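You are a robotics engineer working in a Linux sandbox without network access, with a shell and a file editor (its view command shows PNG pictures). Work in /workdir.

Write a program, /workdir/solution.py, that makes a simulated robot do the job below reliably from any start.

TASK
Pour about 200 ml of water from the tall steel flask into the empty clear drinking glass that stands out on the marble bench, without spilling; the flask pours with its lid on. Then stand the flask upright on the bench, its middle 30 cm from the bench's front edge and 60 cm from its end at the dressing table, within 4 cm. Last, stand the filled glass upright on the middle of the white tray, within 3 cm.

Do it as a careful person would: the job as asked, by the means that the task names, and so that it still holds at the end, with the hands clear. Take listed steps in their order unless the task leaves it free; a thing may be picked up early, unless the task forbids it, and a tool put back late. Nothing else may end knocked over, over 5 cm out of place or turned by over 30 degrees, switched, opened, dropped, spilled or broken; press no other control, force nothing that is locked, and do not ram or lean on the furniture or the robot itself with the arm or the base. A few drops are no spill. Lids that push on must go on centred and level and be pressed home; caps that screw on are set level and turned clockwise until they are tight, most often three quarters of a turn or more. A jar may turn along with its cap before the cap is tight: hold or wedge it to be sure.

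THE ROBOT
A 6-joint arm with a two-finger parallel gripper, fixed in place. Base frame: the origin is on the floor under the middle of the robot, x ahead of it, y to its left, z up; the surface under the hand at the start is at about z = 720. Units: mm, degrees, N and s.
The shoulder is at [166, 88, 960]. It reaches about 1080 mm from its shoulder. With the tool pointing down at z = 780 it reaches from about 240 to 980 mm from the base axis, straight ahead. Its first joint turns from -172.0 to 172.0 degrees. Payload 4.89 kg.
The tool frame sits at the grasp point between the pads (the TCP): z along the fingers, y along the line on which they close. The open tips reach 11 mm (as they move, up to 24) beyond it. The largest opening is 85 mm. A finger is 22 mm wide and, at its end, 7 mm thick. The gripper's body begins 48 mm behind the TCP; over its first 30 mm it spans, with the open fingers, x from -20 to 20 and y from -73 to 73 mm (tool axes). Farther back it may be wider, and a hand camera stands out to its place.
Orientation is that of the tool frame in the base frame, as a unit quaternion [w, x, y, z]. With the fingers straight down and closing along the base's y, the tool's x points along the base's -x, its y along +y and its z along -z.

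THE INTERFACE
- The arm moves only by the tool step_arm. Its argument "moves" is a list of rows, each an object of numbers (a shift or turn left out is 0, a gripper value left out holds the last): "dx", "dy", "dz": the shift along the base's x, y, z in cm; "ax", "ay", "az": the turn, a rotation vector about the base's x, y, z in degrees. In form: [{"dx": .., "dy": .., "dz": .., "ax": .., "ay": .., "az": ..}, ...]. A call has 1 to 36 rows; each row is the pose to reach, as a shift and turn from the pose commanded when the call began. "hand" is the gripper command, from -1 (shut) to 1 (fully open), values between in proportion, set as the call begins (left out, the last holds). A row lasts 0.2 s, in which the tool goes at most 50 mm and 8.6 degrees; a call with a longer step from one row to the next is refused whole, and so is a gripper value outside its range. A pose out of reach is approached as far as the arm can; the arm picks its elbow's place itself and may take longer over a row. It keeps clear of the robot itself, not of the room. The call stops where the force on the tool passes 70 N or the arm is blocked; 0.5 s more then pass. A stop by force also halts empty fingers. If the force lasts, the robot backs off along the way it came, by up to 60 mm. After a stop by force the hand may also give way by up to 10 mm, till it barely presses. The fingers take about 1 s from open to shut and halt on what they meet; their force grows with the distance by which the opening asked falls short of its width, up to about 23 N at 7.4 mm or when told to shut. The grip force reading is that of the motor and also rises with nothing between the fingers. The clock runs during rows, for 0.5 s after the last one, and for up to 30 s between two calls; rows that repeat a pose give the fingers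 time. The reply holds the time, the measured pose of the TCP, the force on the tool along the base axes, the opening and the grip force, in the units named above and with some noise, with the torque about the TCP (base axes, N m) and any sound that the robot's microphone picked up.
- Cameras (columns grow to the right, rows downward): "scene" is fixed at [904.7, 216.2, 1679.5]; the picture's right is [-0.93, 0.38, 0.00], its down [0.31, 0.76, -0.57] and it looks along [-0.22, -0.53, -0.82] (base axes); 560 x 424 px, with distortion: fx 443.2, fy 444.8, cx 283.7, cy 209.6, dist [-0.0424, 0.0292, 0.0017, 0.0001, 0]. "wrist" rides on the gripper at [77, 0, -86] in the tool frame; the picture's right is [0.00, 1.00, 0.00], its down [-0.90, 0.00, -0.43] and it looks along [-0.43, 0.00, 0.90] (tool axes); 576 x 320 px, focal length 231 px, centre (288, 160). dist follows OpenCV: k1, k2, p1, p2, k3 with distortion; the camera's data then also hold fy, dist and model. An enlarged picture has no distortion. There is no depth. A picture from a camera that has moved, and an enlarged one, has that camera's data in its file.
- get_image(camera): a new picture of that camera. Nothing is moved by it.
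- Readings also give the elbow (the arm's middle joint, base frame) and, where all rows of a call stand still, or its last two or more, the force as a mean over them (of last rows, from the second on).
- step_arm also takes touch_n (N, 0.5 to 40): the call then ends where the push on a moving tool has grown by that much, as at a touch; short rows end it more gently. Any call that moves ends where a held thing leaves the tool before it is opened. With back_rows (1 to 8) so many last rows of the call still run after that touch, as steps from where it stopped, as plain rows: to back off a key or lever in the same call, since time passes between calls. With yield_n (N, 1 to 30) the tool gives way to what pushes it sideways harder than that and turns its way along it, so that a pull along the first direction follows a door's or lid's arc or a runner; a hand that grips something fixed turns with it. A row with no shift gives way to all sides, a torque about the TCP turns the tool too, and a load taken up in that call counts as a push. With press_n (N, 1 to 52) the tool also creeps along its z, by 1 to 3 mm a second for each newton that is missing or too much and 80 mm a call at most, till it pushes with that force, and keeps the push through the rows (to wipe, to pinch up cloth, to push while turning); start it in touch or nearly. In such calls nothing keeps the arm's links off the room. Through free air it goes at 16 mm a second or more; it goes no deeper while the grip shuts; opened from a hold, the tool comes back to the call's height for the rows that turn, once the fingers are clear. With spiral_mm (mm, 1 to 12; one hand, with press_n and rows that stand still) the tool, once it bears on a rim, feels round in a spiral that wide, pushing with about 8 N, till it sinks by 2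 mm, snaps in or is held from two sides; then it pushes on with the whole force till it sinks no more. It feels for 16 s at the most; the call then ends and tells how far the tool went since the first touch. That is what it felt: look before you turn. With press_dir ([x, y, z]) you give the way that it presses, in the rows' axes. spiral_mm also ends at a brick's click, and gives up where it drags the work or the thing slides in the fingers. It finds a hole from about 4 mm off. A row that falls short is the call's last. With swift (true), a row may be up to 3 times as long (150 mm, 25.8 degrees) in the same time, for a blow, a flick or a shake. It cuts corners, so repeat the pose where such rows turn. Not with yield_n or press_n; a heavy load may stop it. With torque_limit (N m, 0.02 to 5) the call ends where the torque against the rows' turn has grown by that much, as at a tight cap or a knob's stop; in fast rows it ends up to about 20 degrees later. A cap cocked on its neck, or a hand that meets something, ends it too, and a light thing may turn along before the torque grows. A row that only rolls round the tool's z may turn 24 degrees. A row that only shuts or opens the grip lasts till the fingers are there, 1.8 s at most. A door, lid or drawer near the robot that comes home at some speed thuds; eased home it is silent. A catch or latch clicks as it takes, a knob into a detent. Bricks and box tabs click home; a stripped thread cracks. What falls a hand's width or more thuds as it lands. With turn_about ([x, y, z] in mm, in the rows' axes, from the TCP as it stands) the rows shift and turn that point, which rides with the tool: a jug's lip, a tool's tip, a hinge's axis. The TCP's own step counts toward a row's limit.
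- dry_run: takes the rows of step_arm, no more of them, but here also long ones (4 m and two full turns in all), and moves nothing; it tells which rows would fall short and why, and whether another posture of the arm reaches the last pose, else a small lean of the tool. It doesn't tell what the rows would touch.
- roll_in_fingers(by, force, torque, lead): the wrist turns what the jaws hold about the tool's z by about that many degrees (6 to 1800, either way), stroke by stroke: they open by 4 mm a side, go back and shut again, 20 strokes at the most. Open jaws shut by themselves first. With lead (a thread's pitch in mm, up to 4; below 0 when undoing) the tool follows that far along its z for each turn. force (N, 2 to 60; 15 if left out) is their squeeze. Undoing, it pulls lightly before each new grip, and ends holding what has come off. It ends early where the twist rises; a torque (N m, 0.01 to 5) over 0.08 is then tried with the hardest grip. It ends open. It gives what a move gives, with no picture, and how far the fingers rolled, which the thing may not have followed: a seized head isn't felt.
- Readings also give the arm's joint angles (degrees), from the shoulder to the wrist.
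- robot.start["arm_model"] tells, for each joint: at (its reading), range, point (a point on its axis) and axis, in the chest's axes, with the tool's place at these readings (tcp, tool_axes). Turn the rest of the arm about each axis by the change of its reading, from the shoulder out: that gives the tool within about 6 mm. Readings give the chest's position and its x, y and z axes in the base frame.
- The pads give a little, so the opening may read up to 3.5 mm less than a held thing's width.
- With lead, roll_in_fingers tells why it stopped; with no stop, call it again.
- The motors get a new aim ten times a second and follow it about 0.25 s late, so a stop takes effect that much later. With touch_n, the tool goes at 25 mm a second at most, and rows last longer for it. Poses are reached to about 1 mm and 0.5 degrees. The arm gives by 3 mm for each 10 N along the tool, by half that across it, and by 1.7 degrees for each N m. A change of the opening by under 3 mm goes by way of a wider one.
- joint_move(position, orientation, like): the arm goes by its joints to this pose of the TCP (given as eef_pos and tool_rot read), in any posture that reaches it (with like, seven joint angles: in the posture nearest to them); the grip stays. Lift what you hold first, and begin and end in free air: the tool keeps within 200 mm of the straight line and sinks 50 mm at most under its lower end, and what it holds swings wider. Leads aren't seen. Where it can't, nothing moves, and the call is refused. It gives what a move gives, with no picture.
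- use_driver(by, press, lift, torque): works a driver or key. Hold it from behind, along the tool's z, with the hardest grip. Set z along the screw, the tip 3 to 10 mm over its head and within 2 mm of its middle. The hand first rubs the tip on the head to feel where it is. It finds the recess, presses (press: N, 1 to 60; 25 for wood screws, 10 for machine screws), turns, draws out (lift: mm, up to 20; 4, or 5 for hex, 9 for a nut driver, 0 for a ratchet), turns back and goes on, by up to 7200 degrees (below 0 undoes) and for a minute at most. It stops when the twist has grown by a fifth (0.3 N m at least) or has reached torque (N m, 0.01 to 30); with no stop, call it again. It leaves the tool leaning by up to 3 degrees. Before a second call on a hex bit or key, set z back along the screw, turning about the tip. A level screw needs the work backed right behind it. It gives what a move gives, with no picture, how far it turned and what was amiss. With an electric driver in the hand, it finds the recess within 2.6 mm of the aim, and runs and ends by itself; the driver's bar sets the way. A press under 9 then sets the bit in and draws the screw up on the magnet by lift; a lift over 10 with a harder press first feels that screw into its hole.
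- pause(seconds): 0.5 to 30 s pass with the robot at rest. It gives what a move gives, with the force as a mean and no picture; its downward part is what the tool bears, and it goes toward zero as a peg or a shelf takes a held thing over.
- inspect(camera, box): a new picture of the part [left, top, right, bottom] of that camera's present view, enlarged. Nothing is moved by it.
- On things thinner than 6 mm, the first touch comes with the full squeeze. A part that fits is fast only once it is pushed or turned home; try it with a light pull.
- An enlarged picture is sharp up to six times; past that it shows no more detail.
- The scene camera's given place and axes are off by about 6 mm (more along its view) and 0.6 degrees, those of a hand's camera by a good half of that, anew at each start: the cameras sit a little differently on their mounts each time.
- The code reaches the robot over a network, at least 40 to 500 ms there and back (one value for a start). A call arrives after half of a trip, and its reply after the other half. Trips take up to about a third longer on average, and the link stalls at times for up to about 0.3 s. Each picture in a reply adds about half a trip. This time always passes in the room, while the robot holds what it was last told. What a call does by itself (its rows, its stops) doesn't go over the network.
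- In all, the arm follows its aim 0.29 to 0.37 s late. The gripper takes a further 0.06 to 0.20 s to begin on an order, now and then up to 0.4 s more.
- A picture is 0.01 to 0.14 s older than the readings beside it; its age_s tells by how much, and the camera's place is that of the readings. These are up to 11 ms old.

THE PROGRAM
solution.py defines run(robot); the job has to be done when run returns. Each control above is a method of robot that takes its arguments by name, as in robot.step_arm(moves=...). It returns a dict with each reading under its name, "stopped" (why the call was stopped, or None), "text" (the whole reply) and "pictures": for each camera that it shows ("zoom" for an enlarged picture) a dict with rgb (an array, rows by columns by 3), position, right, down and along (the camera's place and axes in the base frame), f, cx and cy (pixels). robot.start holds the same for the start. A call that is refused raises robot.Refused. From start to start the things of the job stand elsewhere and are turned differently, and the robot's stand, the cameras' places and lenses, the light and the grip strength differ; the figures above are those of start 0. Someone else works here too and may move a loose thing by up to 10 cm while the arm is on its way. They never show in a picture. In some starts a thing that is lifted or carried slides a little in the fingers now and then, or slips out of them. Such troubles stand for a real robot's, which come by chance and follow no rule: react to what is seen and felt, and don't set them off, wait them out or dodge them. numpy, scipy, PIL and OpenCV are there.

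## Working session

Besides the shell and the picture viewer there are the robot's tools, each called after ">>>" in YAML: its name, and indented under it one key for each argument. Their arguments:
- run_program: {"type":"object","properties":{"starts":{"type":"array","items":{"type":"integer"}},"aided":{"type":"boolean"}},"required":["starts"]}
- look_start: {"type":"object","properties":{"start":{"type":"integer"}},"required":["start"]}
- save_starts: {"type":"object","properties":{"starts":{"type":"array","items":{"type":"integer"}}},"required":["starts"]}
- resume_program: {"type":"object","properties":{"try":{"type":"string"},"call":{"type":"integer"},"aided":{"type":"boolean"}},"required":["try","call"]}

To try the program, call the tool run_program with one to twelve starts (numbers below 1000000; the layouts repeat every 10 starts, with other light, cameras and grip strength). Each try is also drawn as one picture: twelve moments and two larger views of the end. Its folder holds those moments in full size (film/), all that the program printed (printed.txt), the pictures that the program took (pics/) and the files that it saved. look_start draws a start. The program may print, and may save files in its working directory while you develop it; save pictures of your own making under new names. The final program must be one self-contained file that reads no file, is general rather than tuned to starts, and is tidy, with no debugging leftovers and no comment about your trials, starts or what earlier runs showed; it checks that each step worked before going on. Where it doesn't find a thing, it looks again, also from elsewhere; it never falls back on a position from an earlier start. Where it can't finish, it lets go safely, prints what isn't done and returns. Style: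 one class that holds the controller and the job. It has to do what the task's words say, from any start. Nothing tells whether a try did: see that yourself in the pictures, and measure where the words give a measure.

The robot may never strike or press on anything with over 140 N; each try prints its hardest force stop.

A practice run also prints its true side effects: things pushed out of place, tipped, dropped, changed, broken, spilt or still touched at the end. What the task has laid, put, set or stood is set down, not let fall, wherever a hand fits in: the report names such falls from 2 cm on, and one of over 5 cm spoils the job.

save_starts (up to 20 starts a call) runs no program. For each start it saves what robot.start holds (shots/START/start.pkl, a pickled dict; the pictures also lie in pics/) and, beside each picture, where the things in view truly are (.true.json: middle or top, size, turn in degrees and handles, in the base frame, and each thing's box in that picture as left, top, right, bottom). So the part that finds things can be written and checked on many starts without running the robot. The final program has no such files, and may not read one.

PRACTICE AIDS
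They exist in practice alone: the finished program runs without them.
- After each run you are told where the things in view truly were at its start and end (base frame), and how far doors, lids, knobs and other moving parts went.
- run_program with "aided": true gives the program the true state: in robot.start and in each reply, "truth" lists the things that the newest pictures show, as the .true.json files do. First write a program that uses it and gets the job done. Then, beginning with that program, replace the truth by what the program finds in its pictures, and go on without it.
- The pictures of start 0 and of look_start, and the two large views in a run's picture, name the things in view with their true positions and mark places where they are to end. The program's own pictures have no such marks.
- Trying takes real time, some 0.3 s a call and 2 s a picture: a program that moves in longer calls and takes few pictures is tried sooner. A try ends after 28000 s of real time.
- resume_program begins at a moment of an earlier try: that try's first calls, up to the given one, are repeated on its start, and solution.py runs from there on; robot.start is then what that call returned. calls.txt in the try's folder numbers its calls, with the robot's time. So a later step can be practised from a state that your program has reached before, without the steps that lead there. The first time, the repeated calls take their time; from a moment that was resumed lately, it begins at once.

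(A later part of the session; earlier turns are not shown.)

>>> run_program:
  starts: [20,21,22,23,24,25,26,27,28,29]
  aided: true

```text
start 20: the program ran to its end; ended at 441 s after 173 calls; force stops 0; side effects: none; picture: runs/018_start20/film.png
truly, at the start (base frame, mm): steel flask middle [631.0, -515.0, 866.0], turned 167.0 degrees; drinking glass middle [739.0, -122.0, 786.0], turned -9.0 degrees; marble bench top [605.0, -456.0, 720.0], turned -135.0 degrees; white tray middle [1027.0, -339.0, 729.0], turned -152.0 degrees; flask lid middle [646.0, -519.0, 1012.0], turned 167.0 degrees
truly, at the end (base frame, mm): steel flask middle [536.0, -399.0, 866.0], turned -115.0 degrees; drinking glass middle [1028.0, -343.0, 790.0], turned -29.0 degrees; marble bench top [605.0, -456.0, 720.0], turned -135.0 degrees; white tray middle [1027.0, -339.0, 729.0], turned -152.0 degrees; flask lid middle [542.0, -385.0, 1012.0], turned -115.0 degrees
, -3.7] M [-0.02, 0.0, 0.0] w 65.1 q5 -104 q6 -1  
#150 t403 step_arm 4 {'touch_n': 2.0} p [1004.7, -321.5, 832.3] F [-0.1, 0.0, -4.0] M [0.02, 0.01, 0.0] w 65.1 q5 -105 q6 -1  
#151 t405 step_arm 4 {'touch_n': 2.0} p [1015.1, -332.0, 831.6] F [0.1, -0.8, -4.2] M [0.0, 0.02, 0.03] w 65.1 q5 -106 q6 -1  
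#152 t406 step_arm 4 {'touch_n': 2.0} p [1026.9, -342.4, 831.4] F [-0.3, -0.1, -5.3] M [0.0, 0.0, 0.01] w 65.1 q5 -106 q6 -1  
<< carry_glass True
      look tray: flask [ 542.5 -385.1 -115. ] tilt 0 glass [1028.0, -343.0, 817.0] 0
<< bring_glass True
>> set_down ()
#155 t409 pause  {'seconds': 1.0} p [1027.0, -342.4, 831.3] F [-0.23, 0.0, -3.88] M [0.01, 0.03, 0.01] w 65.1 q5 -106 q6 -1  
#156 t414 step_arm 27 {'touch_n': np.float64(2.328)} p [1026.1, -342.6, 804.2] F [0.1, 0.5, -1.0] M [-0.01, 0.01, 0.02] w 65.1 q5 -106 q6 -1 STOP stopped in row 22: the force on the tool changed by as much as was ask 
#157 t416 pause  {'seconds': 1.0} p [1026.1, -342.6, 804.3] F [0.17, -0.04, -3.59] M [0.01, -0.01, 0.03] w 65.1 q5 -106 q6 -1  
#158 t417 step_arm 1  p [1026.3, -342.6, 804.2] F [0.2, 0.4, 0.1] M [-0.02, 0.12, 0.02] w 65.1 q5 -106 q6 -1  
#159 t418 pause  {'seconds': 1.0} p [1026.3, -342.6, 804.2] F [0.53, 0.7, 2.22] M [-0.02, 0.08, 0.0] w 65.1 q5 -106 q6 -1  
#160 t422 step_arm 7 {'hand': 1.0} p [1026.2, -342.6, 804.2] F [-0.18, 0.15, -0.45] M [0.01, -0.02, 0.02] w 85.3 q5 -106 q6 -1  
#161 t424 pause  {'seconds': 1.0} p [1026.2, -342.6, 804.2] F [-0.23, -0.04, -0.14] M [0.0, 0.0, 0.01] w 85.3 q5 -106 q6 -1  
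#162 t432 step_arm 34 {'touch_n': 1.5} p [949.7, -278.1, 803.6] F [0.7, 0.3, -1.0] M [0.0, -0.02, -0.03] w 85.3 q5 -109 q6 -1  
<< set_down None
>> search ('glass',)
#163 t434 step_arm 9  p [948.1, -279.2, 1150.1] F [0.0, -0.5, 0.4] M [0.0, -0.02, 0.0] w 85.3 q5 -109 q6 -1  
#164 t436 step_arm 3  p [857.0, -280.1, 1189.7] F [0.4, -0.5, 0.3] M [0.01, -0.02, -0.01] w 85.3 q5 -78 q6 -1  
#165 t438 step_arm 9  p [856.7, -281.5, 1190.0] F [0.2, 1.0, 0.6] M [-0.05, -0.02, -0.02] w 85.3 q5 -79 q6 -6  
      look glass: flask [ 542.5 -385.1 -115. ] tilt 0 glass [1028.0, -343.0, 790.0] 0
      look glass: flask [ 542.5 -385.1 -115. ] tilt 0 glass [1028.0, -343.0, 790.0] 0
<< search None
      look tray: flask [ 542.5 -385.1 -115. ] tilt 0 glass [1028.0, -343.0, 790.0] 0
<< still_there True
      look flask: flask [ 542.5 -385.1 -115. ] tilt 0 glass [1028.0, -343.0, 790.0] 0
<< still_there True
Done: 189 ml poured, the flask at its place, the glass on the tray.

start 21: the program ran to its end; ended at 493 s after 206 calls; force stops 0; side effects: none; picture: runs/018_start21/film.png
truly, at the start (base frame, mm): steel flask middle [605.0, -434.0, 866.0], turned 165.0 degrees; drinking glass middle [698.0, -145.0, 786.0], turned 58.0 degrees; marble bench top [569.0, -562.0, 720.0], turned -135.0 degrees; white tray middle [879.0, -300.0, 729.0], turned -134.0 degrees; flask lid middle [620.0, -438.0, 1012.0], turned 165.0 degrees
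truly, at the end (base frame, mm): steel flask middle [500.0, -493.0, 866.0], turned 135.0 degrees; drinking glass middle [882.0, -300.0, 790.0], turned 58.0 degrees; marble bench top [569.0, -562.0, 720.0], turned -135.0 degrees; white tray middle [879.0, -300.0, 729.0], turned -134.0 degrees; flask lid middle [511.0, -504.0, 1012.0], turned 135.0 degrees
, 847.5] F [0.7, -0.5, -4.0] M [0.01, 0.02, 0.02] w 66.6 q5 -79 q6 -3  
#183 t459 step_arm 5 {'touch_n': 2.0} p [855.8, -279.9, 847.7] F [1.1, -0.4, -3.4] M [0.03, 0.01, 0.01] w 66.6 q5 -78 q6 -3  
#184 t461 step_arm 5 {'touch_n': 2.0} p [870.4, -292.3, 847.2] F [0.1, -0.5, -3.2] M [0.0, 0.03, 0.01] w 66.6 q5 -78 q6 -3  
#185 t462 step_arm 3 {'touch_n': 2.0} p [878.7, -298.2, 847.6] F [-0.7, 0.5, -3.4] M [0.02, 0.02, -0.03] w 66.6 q5 -78 q6 -3  
<< carry_glass True
      look tray: flask [ 510.8 -503.8  135. ] tilt 0 glass [882.0, -300.0, 817.0] 0
<< bring_glass True
>> set_down ()
#188 t464 pause  {'seconds': 1.0} p [878.7, -298.2, 847.8] F [-0.06, -0.2, -3.99] M [0.0, 0.0, 0.0] w 66.6 q5 -78 q6 -3  
#189 t469 step_arm 25 {'touch_n': np.float64(2.394)} p [878.6, -298.7, 820.4] F [0.2, -0.5, -4.1] M [-0.02, 0.02, -0.03] w 66.6 q5 -78 q6 -3 STOP stopped in row 21: the force on the tool changed by as much as was ask 
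#190 t471 pause  {'seconds': 1.0} p [878.7, -298.8, 820.6] F [0.1, -0.1, -4.25] M [0.03, 0.04, -0.01] w 66.6 q5 -78 q6 -3  
#191 t472 step_arm 1  p [878.8, -298.9, 820.4] F [-0.2, -0.2, -1.9] M [0.07, -0.01, 0.02] w 66.6 q5 -78 q6 -3  
#192 t473 pause  {'seconds': 1.0} p [878.8, -298.9, 820.4] F [-0.44, -0.5, -1.26] M [0.02, -0.04, 0.0] w 66.6 q5 -78 q6 -3  
#193 t476 step_arm 7 {'hand': 1.0} p [878.3, -299.6, 819.7] F [0.04, -0.12, -0.13] M [0.0, 0.03, 0.03] w 85.1 q5 -78 q6 -3  
#194 t478 pause  {'seconds': 1.0} p [878.3, -299.5, 819.7] F [-0.01, -0.06, -0.31] M [0.0, 0.0, -0.02] w 85.1 q5 -78 q6 -3  
#195 t485 step_arm 34 {'touch_n': 1.5} p [787.4, -266.7, 846.3] F [0.7, -0.5, -0.1] M [0.01, -0.04, -0.03] w 85.1 q5 -76 q6 -4  
<< set_down None
>> search ('glass',)
#196 t487 step_arm 8  p [788.2, -265.0, 1149.7] F [0.0, -0.1, 0.4] M [0.01, 0.06, -0.01] w 85.1 q5 -75 q6 0  
#197 t489 step_arm 3  p [707.8, -238.0, 1190.5] F [-0.1, 0.0, 0.2] M [-0.03, 0.03, -0.01] w 85.1 q5 -72 q6 0  
#198 t491 step_arm 9  p [708.6, -237.5, 1190.9] F [0.3, 0.0, 0.1] M [0.0, -0.04, -0.03] w 85.1 q5 -75 q6 -7  
      look glass: flask [ 510.8 -503.8  135. ] tilt 0 glass [882.0, -300.0, 790.0] 0
      look glass: flask [ 510.8 -503.8  135. ] tilt 0 glass [882.0, -300.0, 790.0] 0
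<< search None
      look tray: flask [ 510.8 -503.8  135. ] tilt 0 glass [882.0, -300.0, 790.0] 0
<< still_there True
      look flask: flask [ 510.8 -503.8  135. ] tilt 0 glass [882.0, -300.0, 790.0] 0
<< still_there True
Done: 202 ml poured, the flask at its place, the glass on the tray.

start 22: the program ran to its end; ended at 558 s after 208 calls; force stops 0; side effects: none; picture: runs/018_start22/film.png
truly, at the start (base frame, mm): steel flask middle [533.0, -567.0, 866.0], turned 135.0 degrees; drinking glass middle [629.0, -124.0, 786.0], turned -145.0 degrees; marble bench top [534.0, -456.0, 720.0], turned -135.0 degrees; white tray middle [838.0, -262.0, 729.0], turned 30.0 degrees; flask lid middle [544.0, -578.0, 1012.0], turned 135.0 degrees
truly, at the end (base frame, mm): steel flask middle [453.0, -369.0, 866.0], turned 138.0 degrees; drinking glass middle [840.0, -263.0, 790.0], turned -155.0 degrees; marble bench top [534.0, -456.0, 720.0], turned -135.0 degrees; white tray middle [838.0, -262.0, 729.0], turned 30.0 degrees; flask lid middle [464.0, -380.0, 1012.0], turned 138.0 degrees
_n': 2.0} p [838.9, -264.0, 815.5] F [0.3, 0.3, -3.9] M [0.0, -0.01, 0.02] w 64.4 q5 -106 q6 4  
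<< carry_glass True
      look tray: flask [ 464.4 -379.2  138. ] tilt 0 glass [840.0, -265.0, 818.0] 0
<< bring_glass True
>> set_down ()
#187 t515 pause  {'seconds': 1.0} p [838.9, -264.0, 815.7] F [0.24, 0.14, -3.96] M [0.02, 0.01, 0.0] w 64.4 q5 -106 q6 4  
#188 t520 step_arm 27 {'touch_n': np.float64(2.376)} p [838.1, -262.3, 787.7] F [0.4, -0.8, -3.9] M [-0.03, -0.05, -0.02] w 64.4 q5 -106 q6 4 STOP stopped in row 22: the force on the tool changed by as much as was ask 
#189 t522 pause  {'seconds': 1.0} p [838.1, -262.3, 788.0] F [0.17, 0.23, -4.32] M [-0.01, 0.0, -0.01] w 64.4 q5 -106 q6 4  
#190 t524 step_arm 1  p [838.3, -262.4, 787.7] F [0.3, -0.4, -2.2] M [-0.04, -0.01, 0.02] w 64.4 q5 -106 q6 4  
#191 t526 pause  {'seconds': 1.0} p [838.3, -262.3, 787.7] F [0.35, -0.04, -1.53] M [-0.06, 0.06, -0.03] w 64.4 q5 -106 q6 4  
#192 t528 step_arm 7 {'hand': 1.0} p [838.3, -262.3, 787.8] F [-0.01, -0.06, -0.18] M [-0.01, 0.02, 0.0] w 85.1 q5 -106 q6 5  
#193 t530 pause  {'seconds': 1.0} p [838.3, -262.4, 787.8] F [-0.01, -0.05, -0.05] M [0.01, -0.03, -0.03] w 85.1 q5 -106 q6 5  
#194 t538 step_arm 34 {'touch_n': 1.5} p [764.1, -199.4, 813.4] F [0.2, -0.3, -0.3] M [-0.04, 0.0, -0.03] w 85.1 q5 -109 q6 6  
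<< set_down None
>> search ('glass',)
#195 t541 step_arm 9  p [763.0, -197.4, 1152.2] F [0.0, 0.6, -0.3] M [0.02, -0.02, -0.03] w 85.1 q5 -110 q6 0  
#196 t543 step_arm 3  p [701.2, -145.0, 1189.9] F [-0.1, 0.3, -0.7] M [-0.02, -0.04, 0.03] w 85.1 q5 -114 q6 0  
#197 t546 step_arm 9  p [698.7, -145.4, 1190.3] F [-0.4, -0.3, 0.2] M [-0.01, -0.02, 0.01] w 85.1 q5 -111 q6 10  
      look glass: flask [ 464.4 -379.2  138. ] tilt 0 glass [840.0, -263.0, 790.0] 0
#200 t549 step_arm 4  p [699.9, -146.2, 1190.8] F [-0.5, 0.6, -1.0] M [-0.02, -0.03, -0.01] w 85.1 q5 -114 q6 -0  
#201 t551 step_arm 6  p [659.3, -261.8, 1190.3] F [0.7, -0.5, 1.4] M [0.02, 0.0, 0.01] w 85.1 q5 -37 q6 -0  
#202 t554 step_arm 9  p [658.8, -261.9, 1190.8] F [0.3, -0.2, -0.2] M [0.0, 0.01, -0.01] w 85.1 q5 -45 q6 -28  
      look glass: flask [ 464.4 -379.2  138. ] tilt 0 glass [840.0, -263.0, 790.0] 0
<< search None
      look tray: flask [ 464.4 -379.2  138. ] tilt 0 glass [840.0, -263.0, 790.0] 0
<< still_there True
      look flask: flask [ 464.4 -379.2  138. ] tilt 0 glass [840.0, -263.0, 790.0] 0
<< still_there True
Done: 208 ml poured, the flask at its place, the glass on the tray.

start 23: the program ran to its end; ended at 408 s after 169 calls; force stops 0; side effects: none; picture: runs/018_start23/film.png
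truly, at the start (base frame, mm): steel flask middle [636.0, -682.0, 866.0], turned -170.0 degrees; drinking glass middle [660.0, -290.0, 786.0], turned 6.0 degrees; marble bench top [605.0, -527.0, 720.0], turned -135.0 degrees; white tray middle [998.0, -433.0, 729.0], turned -150.0 degrees; flask lid middle [651.0, -679.0, 1012.0], turned -170.0 degrees
truly, at the end (base frame, mm): steel flask middle [533.0, -483.0, 866.0], turned -117.0 degrees; drinking glass middle [997.0, -436.0, 790.0], turned 22.0 degrees; marble bench top [605.0, -527.0, 720.0], turned -135.0 degrees; white tray middle [998.0, -433.0, 729.0], turned -150.0 degrees; flask lid middle [540.0, -469.0, 1012.0], turned -117.0 degrees
2, -0.6, -2.8] M [0.02, -0.01, 0.0] w 65.9 q5 -104 q6 -1  
#146 t374 step_arm 7 {'touch_n': 2.0} p [969.2, -424.9, 832.3] F [-0.1, 0.4, -3.8] M [0.0, -0.02, 0.0] w 65.9 q5 -102 q6 -1  
#147 t376 step_arm 4 {'touch_n': 2.0} p [982.8, -431.2, 831.9] F [0.0, 0.6, -3.9] M [-0.03, 0.0, 0.0] w 65.9 q5 -100 q6 -1  
#148 t377 step_arm 4 {'touch_n': 2.0} p [997.6, -437.0, 832.2] F [-0.7, -0.2, -3.3] M [-0.01, -0.02, 0.02] w 65.9 q5 -99 q6 -1  
<< carry_glass True
      look tray: flask [ 539.9 -469.4 -117. ] tilt 0 glass [996.0, -436.0, 818.0] 0
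<< bring_glass True
>> set_down ()
#151 t379 pause  {'seconds': 1.0} p [997.7, -437.0, 832.4] F [-0.15, -0.23, -4.07] M [-0.02, -0.02, 0.0] w 65.9 q5 -99 q6 -1  
#152 t384 step_arm 27 {'touch_n': np.float64(2.442)} p [997.8, -437.8, 804.4] F [0.8, -0.4, -2.9] M [-0.02, 0.03, -0.05] w 65.9 q5 -99 q6 -1 STOP stopped in row 22: the force on the tool changed by as much as was ask 
#153 t386 pause  {'seconds': 1.0} p [997.9, -437.8, 804.4] F [-0.07, 0.04, -3.43] M [-0.01, 0.01, 0.05] w 65.9 q5 -99 q6 -1  
#154 t387 step_arm 1  p [998.3, -437.1, 804.4] F [0.4, -0.1, -1.7] M [-0.03, 0.05, 0.0] w 65.9 q5 -99 q6 -1  
#155 t388 pause  {'seconds': 1.0} p [998.3, -437.1, 804.3] F [0.12, -0.87, -0.85] M [-0.02, 0.05, 0.03] w 65.9 q5 -99 q6 -1  
#156 t391 step_arm 7 {'hand': 1.0} p [998.3, -437.1, 803.2] F [0.04, -0.05, -0.13] M [0.0, 0.0, -0.03] w 85.1 q5 -99 q6 -1  
#157 t392 pause  {'seconds': 1.0} p [998.3, -437.1, 803.2] F [-0.15, -0.02, -0.04] M [0.02, 0.04, -0.05] w 85.1 q5 -99 q6 -1  
#158 t400 step_arm 34 {'touch_n': 1.5} p [920.9, -373.2, 803.4] F [-0.2, -0.4, -0.3] M [0.0, 0.0, 0.01] w 85.1 q5 -101 q6 -1  
<< set_down None
>> search ('glass',)
#159 t403 step_arm 9  p [921.6, -372.8, 1150.0] F [-0.2, -0.4, 0.2] M [0.02, 0.05, -0.02] w 85.1 q5 -101 q6 -1  
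#160 t404 step_arm 3  p [827.8, -375.1, 1189.7] F [0.6, 0.5, -0.7] M [0.0, -0.01, -0.03] w 85.1 q5 -69 q6 -1  
#161 t407 step_arm 9  p [828.3, -375.4, 1190.0] F [-0.3, -0.5, 0.2] M [0.04, -0.04, 0.0] w 85.1 q5 -71 q6 -10  
      look glass: flask [ 539.9 -469.4 -117. ] tilt 0 glass [997.0, -436.0, 790.0] 0
      look glass: flask [ 539.9 -469.4 -117. ] tilt 0 glass [997.0, -436.0, 790.0] 0
<< search None
      look tray: flask [ 539.9 -469.4 -117. ] tilt 0 glass [997.0, -436.0, 790.0] 0
<< still_there True
      look flask: flask [ 539.9 -469.4 -117. ] tilt 0 glass [997.0, -436.0, 790.0] 0
<< still_there True
Done: 211 ml poured, the flask at its place, the glass on the tray.

start 24: the program ran to its end; ended at 438 s after 170 calls; force stops 0; side effects: none; picture: runs/018_start24/film.png
truly, at the start (base frame, mm): steel flask middle [828.0, -388.0, 866.0], turned -124.0 degrees; drinking glass middle [530.0, -164.0, 786.0], turned 93.0 degrees; marble bench top [700.0, -395.0, 720.0], turned -90.0 degrees; white tray middle [907.0, 67.0, 729.0], turned -10.0 degrees; flask lid middle [837.0, -375.0, 1012.0], turned -124.0 degrees
truly, at the end (base frame, mm): steel flask middle [609.0, -405.0, 866.0], turned -73.0 degrees; drinking glass middle [907.0, 66.0, 790.0], turned 134.0 degrees; marble bench top [700.0, -395.0, 720.0], turned -90.0 degrees; white tray middle [907.0, 67.0, 729.0], turned -10.0 degrees
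64.0 q5 -98 q6 2  
#146 t398 step_arm 4 {'touch_n': 2.0} p [908.6, 66.2, 815.0] F [0.4, 0.5, -4.5] M [-0.03, -0.02, 0.02] w 64.0 q5 -97 q6 2  
<< carry_glass True
      look tray: flask [ 604.5 -390.4  -73. ] tilt 0 glass [907.0, 66.0, 818.0] 0
<< bring_glass True
>> set_down ()
#149 t400 pause  {'seconds': 1.0} p [908.6, 66.1, 815.3] F [-0.03, 0.16, -4.1] M [0.01, -0.02, -0.02] w 64.0 q5 -97 q6 2  
#150 t405 step_arm 27 {'touch_n': np.float64(2.4599999999999995)} p [908.4, 66.6, 787.4] F [-0.2, -0.2, -3.9] M [0.02, 0.01, -0.03] w 63.5 q5 -97 q6 2 STOP stopped in row 22: the force on the tool changed by as much as was ask 
#151 t407 pause  {'seconds': 1.0} p [908.5, 66.6, 787.5] F [0.13, -0.1, -4.01] M [0.0, -0.01, 0.0] w 63.5 q5 -97 q6 2  
#152 t408 step_arm 1  p [908.7, 66.5, 787.4] F [-1.0, -0.8, -2.2] M [0.03, 0.0, 0.0] w 63.5 q5 -97 q6 2  
#153 t410 pause  {'seconds': 1.0} p [908.7, 66.5, 787.3] F [0.07, -0.14, -1.15] M [0.07, -0.02, -0.02] w 63.5 q5 -97 q6 2  
#154 t412 step_arm 7 {'hand': 1.0} p [908.7, 66.2, 786.5] F [0.04, -0.03, -0.08] M [-0.01, 0.04, 0.0] w 85.0 q5 -97 q6 2  
#155 t414 pause  {'seconds': 1.0} p [908.6, 66.2, 786.4] F [0.12, -0.05, -0.04] M [0.01, 0.01, 0.02] w 85.0 q5 -97 q6 2  
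#156 t422 step_arm 34 {'touch_n': 1.5} p [813.9, 82.2, 812.7] F [-1.1, 0.7, -0.3] M [0.0, -0.03, 0.03] w 85.0 q5 -98 q6 2  
<< set_down None
>> search ('glass',)
#157 t425 step_arm 9  p [814.2, 82.8, 1149.9] F [0.0, 0.0, 0.1] M [0.03, 0.0, 0.02] w 85.0 q5 -99 q6 0  
#158 t426 step_arm 3  p [742.1, 127.5, 1188.8] F [-0.4, 0.3, 0.4] M [-0.01, 0.02, -0.04] w 85.0 q5 -119 q6 1  
#159 t429 step_arm 9  p [739.5, 127.2, 1190.1] F [1.0, 0.6, -0.5] M [0.02, -0.03, 0.01] w 85.0 q5 -115 q6 13  
      look glass: flask [ 604.5 -390.4  -73. ] tilt 0 glass [907.0, 66.0, 790.0] 0
#162 t431 step_arm 4  p [740.0, 127.6, 1190.5] F [0.0, 0.7, 0.1] M [-0.01, 0.06, -0.03] w 85.0 q5 -119 q6 0  
#163 t433 step_arm 6  p [740.3, 5.1, 1190.8] F [-0.3, -0.6, 0.0] M [0.01, 0.01, 0.02] w 85.0 q5 -43 q6 -0  
#164 t436 step_arm 9  p [739.7, 4.4, 1190.3] F [-0.2, -0.1, -0.4] M [-0.04, -0.01, -0.02] w 85.0 q5 -50 q6 -22  
      look glass: flask [ 604.5 -390.4  -73. ] tilt 0 glass [907.0, 66.0, 790.0] 0
<< search None
      look tray: flask [ 604.5 -390.4  -73. ] tilt 0 glass [907.0, 66.0, 790.0] 0
<< still_there True
      look flask: flask [ 604.5 -390.4  -73. ] tilt 0 glass [907.0, 66.0, 790.0] 0
<< still_there True
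Done: 195 ml poured, the flask at its place, the glass on the tray.

start 25: the program ran to its end; ended at 390 s after 150 calls; force stops 0; side effects: none; picture: runs/018_start25/film.png
truly, at the start (base frame, mm): steel flask middle [871.0, -251.0, 866.0], turned 156.0 degrees; drinking glass middle [478.0, -28.0, 786.0], turned 171.0 degrees; marble bench top [600.0, -295.0, 720.0], turned -90.0 degrees; white tray middle [821.0, 78.0, 729.0], turned -147.0 degrees; flask lid middle [885.0, -257.0, 1012.0], turned 156.0 degrees
truly, at the end (base frame, mm): steel flask middle [479.0, -289.0, 866.0], turned 178.0 degrees; drinking glass middle [478.0, -28.0, 786.0], turned 171.0 degrees; marble bench top [600.0, -295.0, 720.0], turned -90.0 degrees; white tray middle [821.0, 78.0, 729.0], turned -147.0 degrees; flask lid middle [494.0, -289.0, 1012.0], turned 178.0 degrees
  
#135 t360 step_arm 1  p [421.7, -282.1, 942.7] F [-1.6, -0.8, -1.1] M [0.0, -0.01, -0.07] w 54.8 q5 67 q6 -90  
#136 t362 pause  {'seconds': 1.0} p [421.7, -282.2, 942.7] F [-1.39, -0.55, -0.56] M [0.05, 0.03, -0.03] w 54.8 q5 67 q6 -90  
#137 t363 step_arm 1  p [419.8, -281.9, 942.3] F [-1.3, -0.9, -0.9] M [0.06, 0.0, 0.04] w 54.8 q5 68 q6 -90  
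#138 t364 pause  {'seconds': 1.0} p [419.8, -281.9, 942.4] F [-0.14, -0.27, -0.03] M [0.04, 0.0, -0.01] w 54.8 q5 68 q6 -90  
#139 t365 step_arm 1  p [417.9, -281.9, 942.0] F [0.9, -0.3, -0.3] M [0.0, -0.01, -0.01] w 54.8 q5 68 q6 -90  
#140 t367 pause  {'seconds': 1.0} p [417.9, -281.9, 942.0] F [0.67, -0.31, -0.58] M [0.01, -0.01, -0.01] w 54.8 q5 68 q6 -90  
#141 t375 step_arm 34 {'touch_n': 1.5} p [417.8, -381.5, 942.0] F [0.4, -0.4, -0.2] M [-0.01, -0.01, -0.03] w 54.8 q5 71 q6 -90  
<< set_down None
      look flask: flask [ 494.3 -289.5  178. ] tilt 0 glass [478.0, -28.0, 786.0] 0
>> search ('flask',)
#144 t377 step_arm 6  p [416.7, -381.2, 1151.2] F [0.5, -0.8, -1.3] M [0.02, -0.02, -0.01] w 54.8 q5 71 q6 -90  
#145 t381 step_arm 14  p [404.7, -445.4, 1189.8] F [-0.3, -0.1, -0.6] M [0.02, 0.0, 0.03] w 54.8 q5 52 q6 0  
#146 t384 step_arm 9  p [404.3, -445.9, 1190.2] F [-0.2, 0.3, -0.5] M [0.02, -0.05, 0.03] w 54.8 q5 56 q6 19  
      look flask: flask [ 494.3 -289.5  178. ] tilt 0 glass [478.0, -28.0, 786.0] 0
#149 t386 step_arm 4  p [404.5, -446.4, 1190.5] F [-0.6, -0.2, -0.1] M [0.02, -0.03, 0.0] w 54.8 q5 52 q6 0  
#150 t390 step_arm 17  p [386.6, -170.5, 1187.4] F [0.3, 0.7, 0.2] M [-0.01, 0.0, -0.04] w 54.8 q5 -27 q6 -0  
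SHORT of [ 356.4 -173.8 1190.   -40.     0.     0. ] model [[-92.4 -58.6  -0.  132.5 -16.1 -37.6   0. ]] real [-99.2, -59.9, 0.0, 132.8, -17.6, -27.1, -0.2] t: 390.3
eef_pos: [386.6, -170.5, 1187.4]
tool_rot: [0.219, 0.673, -0.222, 0.671]
contact_force: [0.3, 0.7, 0.2]
moment: [-0.01, 0.0, -0.04]
grip_width: 54.8
grasp_force: 0.0
joint angles: [-99.2, -59.9, 0.0, 132.8, -17.6, -27.1, -0.2]
elbow: [125.7, 362.0, 1173.4]
out of reach, approached as far as the arm can: row 17 (row 17: the arm can't take that pose from this posture; short by 31.0 mm and 4.0 degrees)
joints allow a turn about the tool's z of: [170.0, -170.0]
chest position: [0.1, -0.2, 960.1]
chest axes: [[1.0, -0.0001, -0.0001], [0.0001, 1.0, 0.0], [0.0001, 0.0, 1.0]]
Stopped, because the arm was stopped on its way. Not done: standing the flask at its place, standing the glass on the tray, checking the flask's place.

start 26: the program ran to its end; ended at 418 s after 165 calls; force stops 0; side effects: none; picture: runs/018_start26/film.png
truly, at the start (base frame, mm): steel flask middle [824.0, -569.0, 866.0], turned -75.0 degrees; drinking glass middle [660.0, -117.0, 786.0], turned 101.0 degrees; marble bench top [605.0, -456.0, 720.0], turned -135.0 degrees; white tray middle [933.0, -270.0, 729.0], turned -131.0 degrees
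truly, at the end (base frame, mm): steel flask middle [530.0, -416.0, 866.0], turned -117.0 degrees; drinking glass middle [660.0, -117.0, 786.0], turned 101.0 degrees; marble bench top [605.0, -456.0, 720.0], turned -135.0 degrees; white tray middle [933.0, -270.0, 729.0], turned -131.0 degrees; flask lid middle [537.0, -402.0, 1012.0], turned -117.0 degrees
w 54.7 q5 -45 q6 89  
#150 t390 step_arm 1  p [507.5, -469.3, 940.9] F [-1.8, -1.6, -1.2] M [0.03, -0.08, 0.09] w 54.7 q5 -45 q6 89  
#151 t392 pause  {'seconds': 1.0} p [507.6, -469.4, 940.9] F [-2.03, -1.26, -1.38] M [0.05, -0.07, 0.04] w 54.7 q5 -45 q6 89  
#152 t393 step_arm 1  p [507.0, -471.0, 941.9] F [-0.3, 0.2, -0.6] M [-0.02, 0.0, 0.01] w 54.7 q5 -45 q6 89  
#153 t394 pause  {'seconds': 1.0} p [507.0, -471.0, 941.8] F [0.11, -0.02, -0.17] M [-0.02, -0.03, 0.02] w 54.7 q5 -45 q6 89  
#154 t395 step_arm 1  p [505.6, -472.8, 942.1] F [0.2, -0.8, 0.2] M [0.03, 0.0, 0.01] w 54.7 q5 -45 q6 89  
#155 t397 pause  {'seconds': 1.0} p [505.6, -472.9, 942.1] F [-0.02, 0.02, -0.11] M [0.03, 0.03, 0.0] w 54.7 q5 -45 q6 89  
#156 t405 step_arm 34 {'touch_n': 1.5} p [419.4, -423.6, 940.9] F [0.1, -0.1, 1.2] M [0.03, -0.01, 0.04] w 55.3 q5 -32 q6 89  
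<< set_down None
      look flask: flask [ 536.9 -402.4 -117. ] tilt 0 glass [660.0, -117.0, 786.0] 0
>> search ('flask',)
#159 t407 step_arm 6  p [419.2, -424.0, 1151.9] F [0.5, 0.6, -0.2] M [0.01, 0.04, 0.01] w 54.9 q5 -32 q6 88  
#160 t411 step_arm 13  p [397.7, -288.1, 1191.0] F [0.1, -0.5, 0.1] M [0.04, 0.02, 0.02] w 55.1 q5 -48 q6 -1  
#161 t414 step_arm 9  p [397.9, -288.6, 1189.9] F [0.1, -0.9, 0.4] M [-0.01, 0.0, -0.01] w 54.8 q5 -58 q6 -19  
      look flask: flask [ 536.9 -402.4 -117. ] tilt 0 glass [660.0, -117.0, 786.0] 0
#164 t416 step_arm 4  p [398.1, -289.7, 1189.8] F [1.1, 0.3, 0.3] M [0.0, 0.01, 0.02] w 55.2 q5 -48 q6 -1  
#165 t418 step_arm 9  p [459.5, -412.4, 1190.9] F [0.3, 1.0, -0.1] M [-0.01, -0.03, 0.0] w 55.2 q5 -1 q6 -16  
SHORT of [ 367.8 -463.9 1190.    20.     0.     0. ] model [[-95.7  20.7  -0.   79.3   9.9  25.7   0. ]] real [-86.8, 9.9, 0.0, 93.3, -1.7, -1.2, -15.7] t: 417.8
eef_pos: [459.5, -412.4, 1190.9]
tool_rot: [-0.008, 0.709, 0.017, 0.705]
contact_force: [0.3, 1.0, -0.1]
moment: [-0.01, -0.03, 0.0]
grip_width: 55.2
grasp_force: 0.0
joint angles: [-86.8, 9.9, 0.0, 93.3, -1.7, -1.2, -15.7]
elbow: [68.4, -72.1, 1377.7]
out of reach, approached as far as the arm can: row 7 (row 7: the arm can't take that pose from this posture; short by 29.0 mm and 6.0 degrees)
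joints allow a turn about the tool's z of: [230.0, -180.0]
chest position: [-0.0, 0.0, 960.0]
chest axes: [[1.0, -0.0001, 0.0], [0.0001, 1.0, 0.0001], [0.0, -0.0001, 1.0]]
Stopped, because the arm was stopped on its way. Not done: standing the flask at its place, standing the glass on the tray, checking the flask's place.

start 27: the program ran to its end; ended at 551 s after 215 calls; force stops 0; side effects: none; picture: runs/018_start27/film.png
truly, at the start (base frame, mm): steel flask middle [809.0, -357.0, 866.0], turned 138.0 degrees; drinking glass middle [507.0, 8.0, 786.0], turned 13.0 degrees; marble bench top [650.0, -245.0, 720.0], turned -90.0 degrees; white tray middle [910.0, 171.0, 729.0], turned -62.0 degrees
truly, at the end (base frame, mm): steel flask middle [534.0, -239.0, 866.0], turned 178.0 degrees; drinking glass middle [912.0, 170.0, 790.0], turned -17.0 degrees; marble bench top [650.0, -245.0, 720.0], turned -90.0 degrees; white tray middle [910.0, 171.0, 729.0], turned -62.0 degrees; flask lid middle [550.0, -239.0, 1012.0], turned 178.0 degrees
-0  
#191 t507 step_arm 3 {'touch_n': 2.0} p [911.0, 170.3, 832.0] F [0.8, -0.2, -4.6] M [-0.02, -0.01, 0.02] w 66.2 q5 -79 q6 -0  
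<< carry_glass True
      look tray: flask [ 549.3 -239.5  178. ] tilt 0 glass [912.0, 171.0, 818.0] 0
<< bring_glass True
>> set_down ()
#194 t510 pause  {'seconds': 1.0} p [911.0, 170.4, 831.5] F [-0.07, -0.11, -3.76] M [-0.01, 0.0, -0.01] w 66.2 q5 -79 q6 -0  
#195 t515 step_arm 27 {'touch_n': np.float64(2.256)} p [911.7, 170.4, 803.6] F [0.9, -0.2, -2.5] M [0.02, -0.03, -0.01] w 66.2 q5 -79 q6 -0 STOP stopped in row 22: the force on the tool changed by as much as was ask 
#196 t517 pause  {'seconds': 1.0} p [910.8, 170.2, 803.7] F [0.19, -0.19, -4.01] M [-0.03, 0.02, 0.02] w 66.2 q5 -79 q6 -0  
#197 t518 step_arm 1  p [910.9, 170.1, 803.4] F [-0.4, -0.1, 0.8] M [0.01, 0.02, -0.01] w 66.2 q5 -79 q6 -0  
#198 t520 pause  {'seconds': 1.0} p [910.9, 170.1, 803.4] F [-0.11, -0.21, 2.47] M [0.03, 0.0, 0.01] w 66.2 q5 -79 q6 -0  
#199 t523 step_arm 7 {'hand': 1.0} p [910.9, 170.1, 803.4] F [-0.01, -0.01, -0.41] M [0.01, 0.0, -0.04] w 85.0 q5 -79 q6 -0  
#200 t525 pause  {'seconds': 1.0} p [910.9, 170.1, 803.4] F [-0.14, -0.07, -0.15] M [-0.01, 0.02, -0.03] w 85.0 q5 -79 q6 -0  
#201 t533 step_arm 34 {'touch_n': 1.5} p [812.3, 154.2, 802.7] F [0.6, 0.1, -0.3] M [0.0, 0.0, 0.02] w 85.0 q5 -77 q6 -0  
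<< set_down None
>> search ('glass',)
#202 t536 step_arm 9  p [814.3, 154.7, 1151.5] F [0.1, -0.5, 0.1] M [0.01, 0.04, 0.02] w 85.0 q5 -77 q6 -0  
#203 t537 step_arm 3  p [732.6, 170.8, 1188.2] F [0.9, -0.3, -0.2] M [0.0, 0.02, 0.03] w 85.0 q5 -94 q6 -0  
#204 t540 step_arm 9  p [730.2, 170.7, 1190.1] F [0.1, 0.4, -0.2] M [-0.01, -0.03, 0.01] w 85.0 q5 -94 q6 2  
      look glass: flask [ 549.3 -239.5  178. ] tilt 0 glass [912.0, 170.0, 790.0] 0
#207 t543 step_arm 4  p [730.8, 170.7, 1190.8] F [1.1, -0.7, -0.4] M [-0.01, 0.0, 0.03] w 85.0 q5 -94 q6 -0  
#208 t545 step_arm 6  p [772.9, 53.5, 1190.2] F [1.0, -0.6, 0.2] M [-0.02, 0.02, 0.07] w 85.0 q5 -25 q6 -1  
#209 t548 step_arm 9  p [772.8, 54.9, 1189.4] F [1.0, -0.7, -0.1] M [0.01, 0.01, 0.01] w 85.0 q5 -36 q6 -40  
      look glass: flask [ 549.3 -239.5  178. ] tilt 0 glass [912.0, 170.0, 790.0] 0
<< search None
      look tray: flask [ 549.3 -239.5  178. ] tilt 0 glass [912.0, 170.0, 790.0] 0
<< still_there True
      look flask: flask [ 549.3 -239.5  178. ] tilt 0 glass [912.0, 170.0, 790.0] 0
<< still_there True
Done: 199 ml poured, the flask at its place, the glass on the tray.

start 28: the program ran to its end; ended at 355 s after 153 calls; force stops 0; side effects: none; picture: runs/018_start28/film.png
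truly, at the start (base frame, mm): steel flask middle [473.0, -632.0, 866.0], turned -119.0 degrees; drinking glass middle [671.0, -227.0, 786.0], turned 104.0 degrees; marble bench top [569.0, -562.0, 720.0], turned -135.0 degrees; white tray middle [945.0, -238.0, 729.0], turned -134.0 degrees
truly, at the end (base frame, mm): steel flask middle [493.0, -505.0, 866.0], turned -134.0 degrees; drinking glass middle [945.0, -238.0, 790.0], turned 105.0 degrees; marble bench top [569.0, -562.0, 720.0], turned -135.0 degrees; white tray middle [945.0, -238.0, 729.0], turned -134.0 degrees
ep_arm 5 {'touch_n': 2.0} p [944.9, -238.2, 815.7] F [-0.3, -0.2, -4.3] M [0.0, 0.02, -0.01] w 64.9 q5 -72 q6 -5  
<< carry_glass True
      look tray: flask [ 503.6 -494.  -134. ] tilt 0 glass [945.0, -238.0, 817.0] 0
<< bring_glass True
>> set_down ()
#132 t322 pause  {'seconds': 1.0} p [944.9, -238.1, 815.9] F [-0.13, 0.16, -3.78] M [0.0, 0.01, 0.01] w 64.9 q5 -72 q6 -5  
#133 t327 step_arm 27 {'touch_n': np.float64(2.268)} p [945.2, -237.8, 788.5] F [-0.5, -0.4, -2.3] M [0.0, -0.03, 0.0] w 64.9 q5 -72 q6 -5 STOP stopped in row 21: the force on the tool changed by as much as was ask 
#134 t329 pause  {'seconds': 1.0} p [944.7, -238.0, 788.5] F [0.0, -0.11, -3.85] M [0.0, 0.04, -0.03] w 64.9 q5 -72 q6 -5  
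#135 t330 step_arm 1  p [944.8, -238.1, 788.4] F [-0.2, -0.8, -1.5] M [0.02, 0.01, -0.02] w 64.9 q5 -72 q6 -5  
#136 t331 pause  {'seconds': 1.0} p [944.8, -238.1, 788.4] F [0.29, -0.1, -0.86] M [-0.01, 0.0, -0.02] w 64.9 q5 -72 q6 -5  
#137 t334 step_arm 7 {'hand': 1.0} p [944.6, -237.9, 787.5] F [0.16, 0.07, -0.02] M [0.03, 0.02, -0.01] w 84.7 q5 -72 q6 -5  
#138 t335 pause  {'seconds': 1.0} p [944.6, -237.9, 787.5] F [0.06, 0.06, -0.03] M [0.01, -0.02, 0.03] w 84.7 q5 -72 q6 -5  
#139 t342 step_arm 34 {'touch_n': 1.5} p [849.8, -220.7, 813.0] F [0.1, -0.2, -0.2] M [-0.01, 0.01, 0.0] w 84.7 q5 -70 q6 -6  
<< set_down None
>> search ('glass',)
#140 t345 step_arm 9  p [849.3, -221.5, 1150.6] F [-0.4, 0.0, 0.5] M [-0.01, 0.0, 0.04] w 84.7 q5 -69 q6 -0  
#141 t346 step_arm 3  p [763.5, -238.6, 1190.1] F [0.8, 0.9, 0.6] M [0.02, 0.0, 0.02] w 84.7 q5 -48 q6 -0  
#142 t349 step_arm 9  p [764.4, -237.9, 1189.9] F [-0.1, -0.8, -0.2] M [0.02, 0.01, 0.03] w 84.7 q5 -54 q6 -20  
      look glass: flask [ 503.6 -494.  -134. ] tilt 0 glass [945.0, -238.0, 790.0] 0
#145 t350 step_arm 4  p [764.5, -237.0, 1190.3] F [0.1, 0.1, -0.2] M [-0.01, -0.02, -0.01] w 84.7 q5 -48 q6 -0  
#146 t352 step_arm 6  p [805.8, -120.8, 1189.7] F [1.5, 0.0, -0.7] M [0.03, 0.02, 0.01] w 84.7 q5 -120 q6 -0  
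#147 t355 step_arm 9  p [807.2, -121.8, 1189.1] F [-0.3, -0.4, 0.4] M [-0.01, 0.02, 0.0] w 84.7 q5 -115 q6 13  
      look glass: flask [ 503.6 -494.  -134. ] tilt 0 glass [945.0, -238.0, 790.0] 0
<< search None
      look tray: flask [ 503.6 -494.  -134. ] tilt 0 glass [945.0, -238.0, 790.0] 0
<< still_there True
      look flask: flask [ 503.6 -494.  -134. ] tilt 0 glass [945.0, -238.0, 790.0] 0
<< still_there True
Done: 193 ml poured, the flask at its place, the glass on the tray.

start 29: the program ran to its end; ended at 467 s after 203 calls; force stops 0; side effects: none; picture: runs/018_start29/film.png
truly, at the start (base frame, mm): steel flask middle [879.0, 211.0, 866.0], turned 124.0 degrees; drinking glass middle [607.0, 185.0, 786.0], turned 94.0 degrees; marble bench top [845.0, 145.0, 720.0], turned -45.0 degrees; white tray middle [700.0, 557.0, 729.0], turned -83.0 degrees; flask lid middle [887.0, 199.0, 1012.0], turned 124.0 degrees
truly, at the end (base frame, mm): steel flask middle [746.0, 85.0, 866.0], turned 177.0 degrees; drinking glass middle [700.0, 554.0, 790.0], turned 131.0 degrees; marble bench top [845.0, 145.0, 720.0], turned -45.0 degrees; white tray middle [700.0, 557.0, 729.0], turned -83.0 degrees; flask lid middle [762.0, 85.0, 1012.0], turned 177.0 degrees
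 -94 q6 1  
#179 t429 step_arm 4 {'touch_n': 2.0} p [700.9, 557.6, 835.8] F [-0.3, -0.3, -3.5] M [0.01, -0.02, 0.02] w 65.7 q5 -93 q6 1  
<< carry_glass True
      look tray: flask [761.3  84.2 177. ] tilt 0 glass [700.0, 556.0, 818.0] 1
<< bring_glass True
>> set_down ()
#182 t431 pause  {'seconds': 1.0} p [700.9, 557.6, 835.6] F [-0.07, -0.21, -4.01] M [0.02, 0.01, 0.0] w 65.7 q5 -93 q6 1  
#183 t436 step_arm 21 {'touch_n': np.float64(2.4059999999999997)} p [700.7, 557.2, 808.5] F [0.3, -0.1, -2.6] M [0.04, -0.03, 0.0] w 65.7 q5 -93 q6 1 STOP stopped in row 21: the force on the tool changed by as much as was ask 
#184 t438 pause  {'seconds': 1.0} p [700.8, 557.3, 808.7] F [-0.14, -0.28, -4.06] M [0.06, 0.02, -0.04] w 65.7 q5 -93 q6 1  
#185 t439 step_arm 1  p [700.6, 556.7, 808.5] F [-0.1, -0.6, -2.4] M [0.05, 0.04, 0.0] w 65.7 q5 -93 q6 1  
#186 t440 pause  {'seconds': 1.0} p [700.6, 556.7, 808.5] F [0.22, -0.04, -0.9] M [0.09, 0.04, 0.01] w 65.7 q5 -93 q6 1  
#187 t443 step_arm 7 {'hand': 1.0} p [700.5, 556.8, 807.7] F [0.05, -0.01, -0.08] M [0.0, 0.0, -0.01] w 85.2 q5 -93 q6 1  
#188 t445 pause  {'seconds': 1.0} p [700.5, 556.8, 807.7] F [0.2, -0.05, -0.07] M [-0.03, 0.01, -0.01] w 85.2 q5 -93 q6 1  
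#189 t452 step_arm 34 {'touch_n': 1.5} p [617.0, 508.9, 833.5] F [-0.3, 0.2, -0.4] M [-0.01, 0.01, 0.01] w 85.2 q5 -93 q6 1  
<< set_down None
>> search ('glass',)
#190 t455 step_arm 8  p [617.1, 510.3, 1150.9] F [-0.2, 0.4, 0.8] M [0.01, -0.04, -0.02] w 85.2 q5 -93 q6 0  
#191 t456 step_arm 3  p [531.8, 495.9, 1191.4] F [-0.1, 0.4, -0.5] M [-0.03, -0.01, 0.0] w 85.2 q5 -113 q6 0  
#192 t459 step_arm 9  p [530.9, 495.0, 1189.8] F [-0.3, -0.7, -0.2] M [-0.01, 0.0, -0.01] w 85.2 q5 -110 q6 10  
      look glass: flask [761.3  84.2 177. ] tilt 0 glass [700.0, 554.0, 790.0] 0
#195 t461 step_arm 4  p [531.4, 495.6, 1190.1] F [-0.1, 0.2, 0.1] M [0.01, 0.03, -0.03] w 85.2 q5 -113 q6 0  
#196 t463 step_arm 6  p [610.0, 401.9, 1188.8] F [0.2, 0.1, 0.6] M [0.0, 0.01, 0.03] w 85.2 q5 -38 q6 -0  
#197 t466 step_arm 9  p [610.0, 401.0, 1190.4] F [-0.5, -0.5, -0.6] M [-0.02, 0.01, -0.02] w 85.2 q5 -46 q6 -27  
      look glass: flask [761.3  84.2 177. ] tilt 0 glass [700.0, 554.0, 790.0] 0
<< search None
      look tray: flask [761.3  84.2 177. ] tilt 0 glass [700.0, 554.0, 790.0] 0
<< still_there True
      look flask: flask [761.3  84.2 177. ] tilt 0 glass [700.0, 554.0, 790.0] 0
<< still_there True
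Done: 193 ml poured, the flask at its place, the glass on the tray.
```

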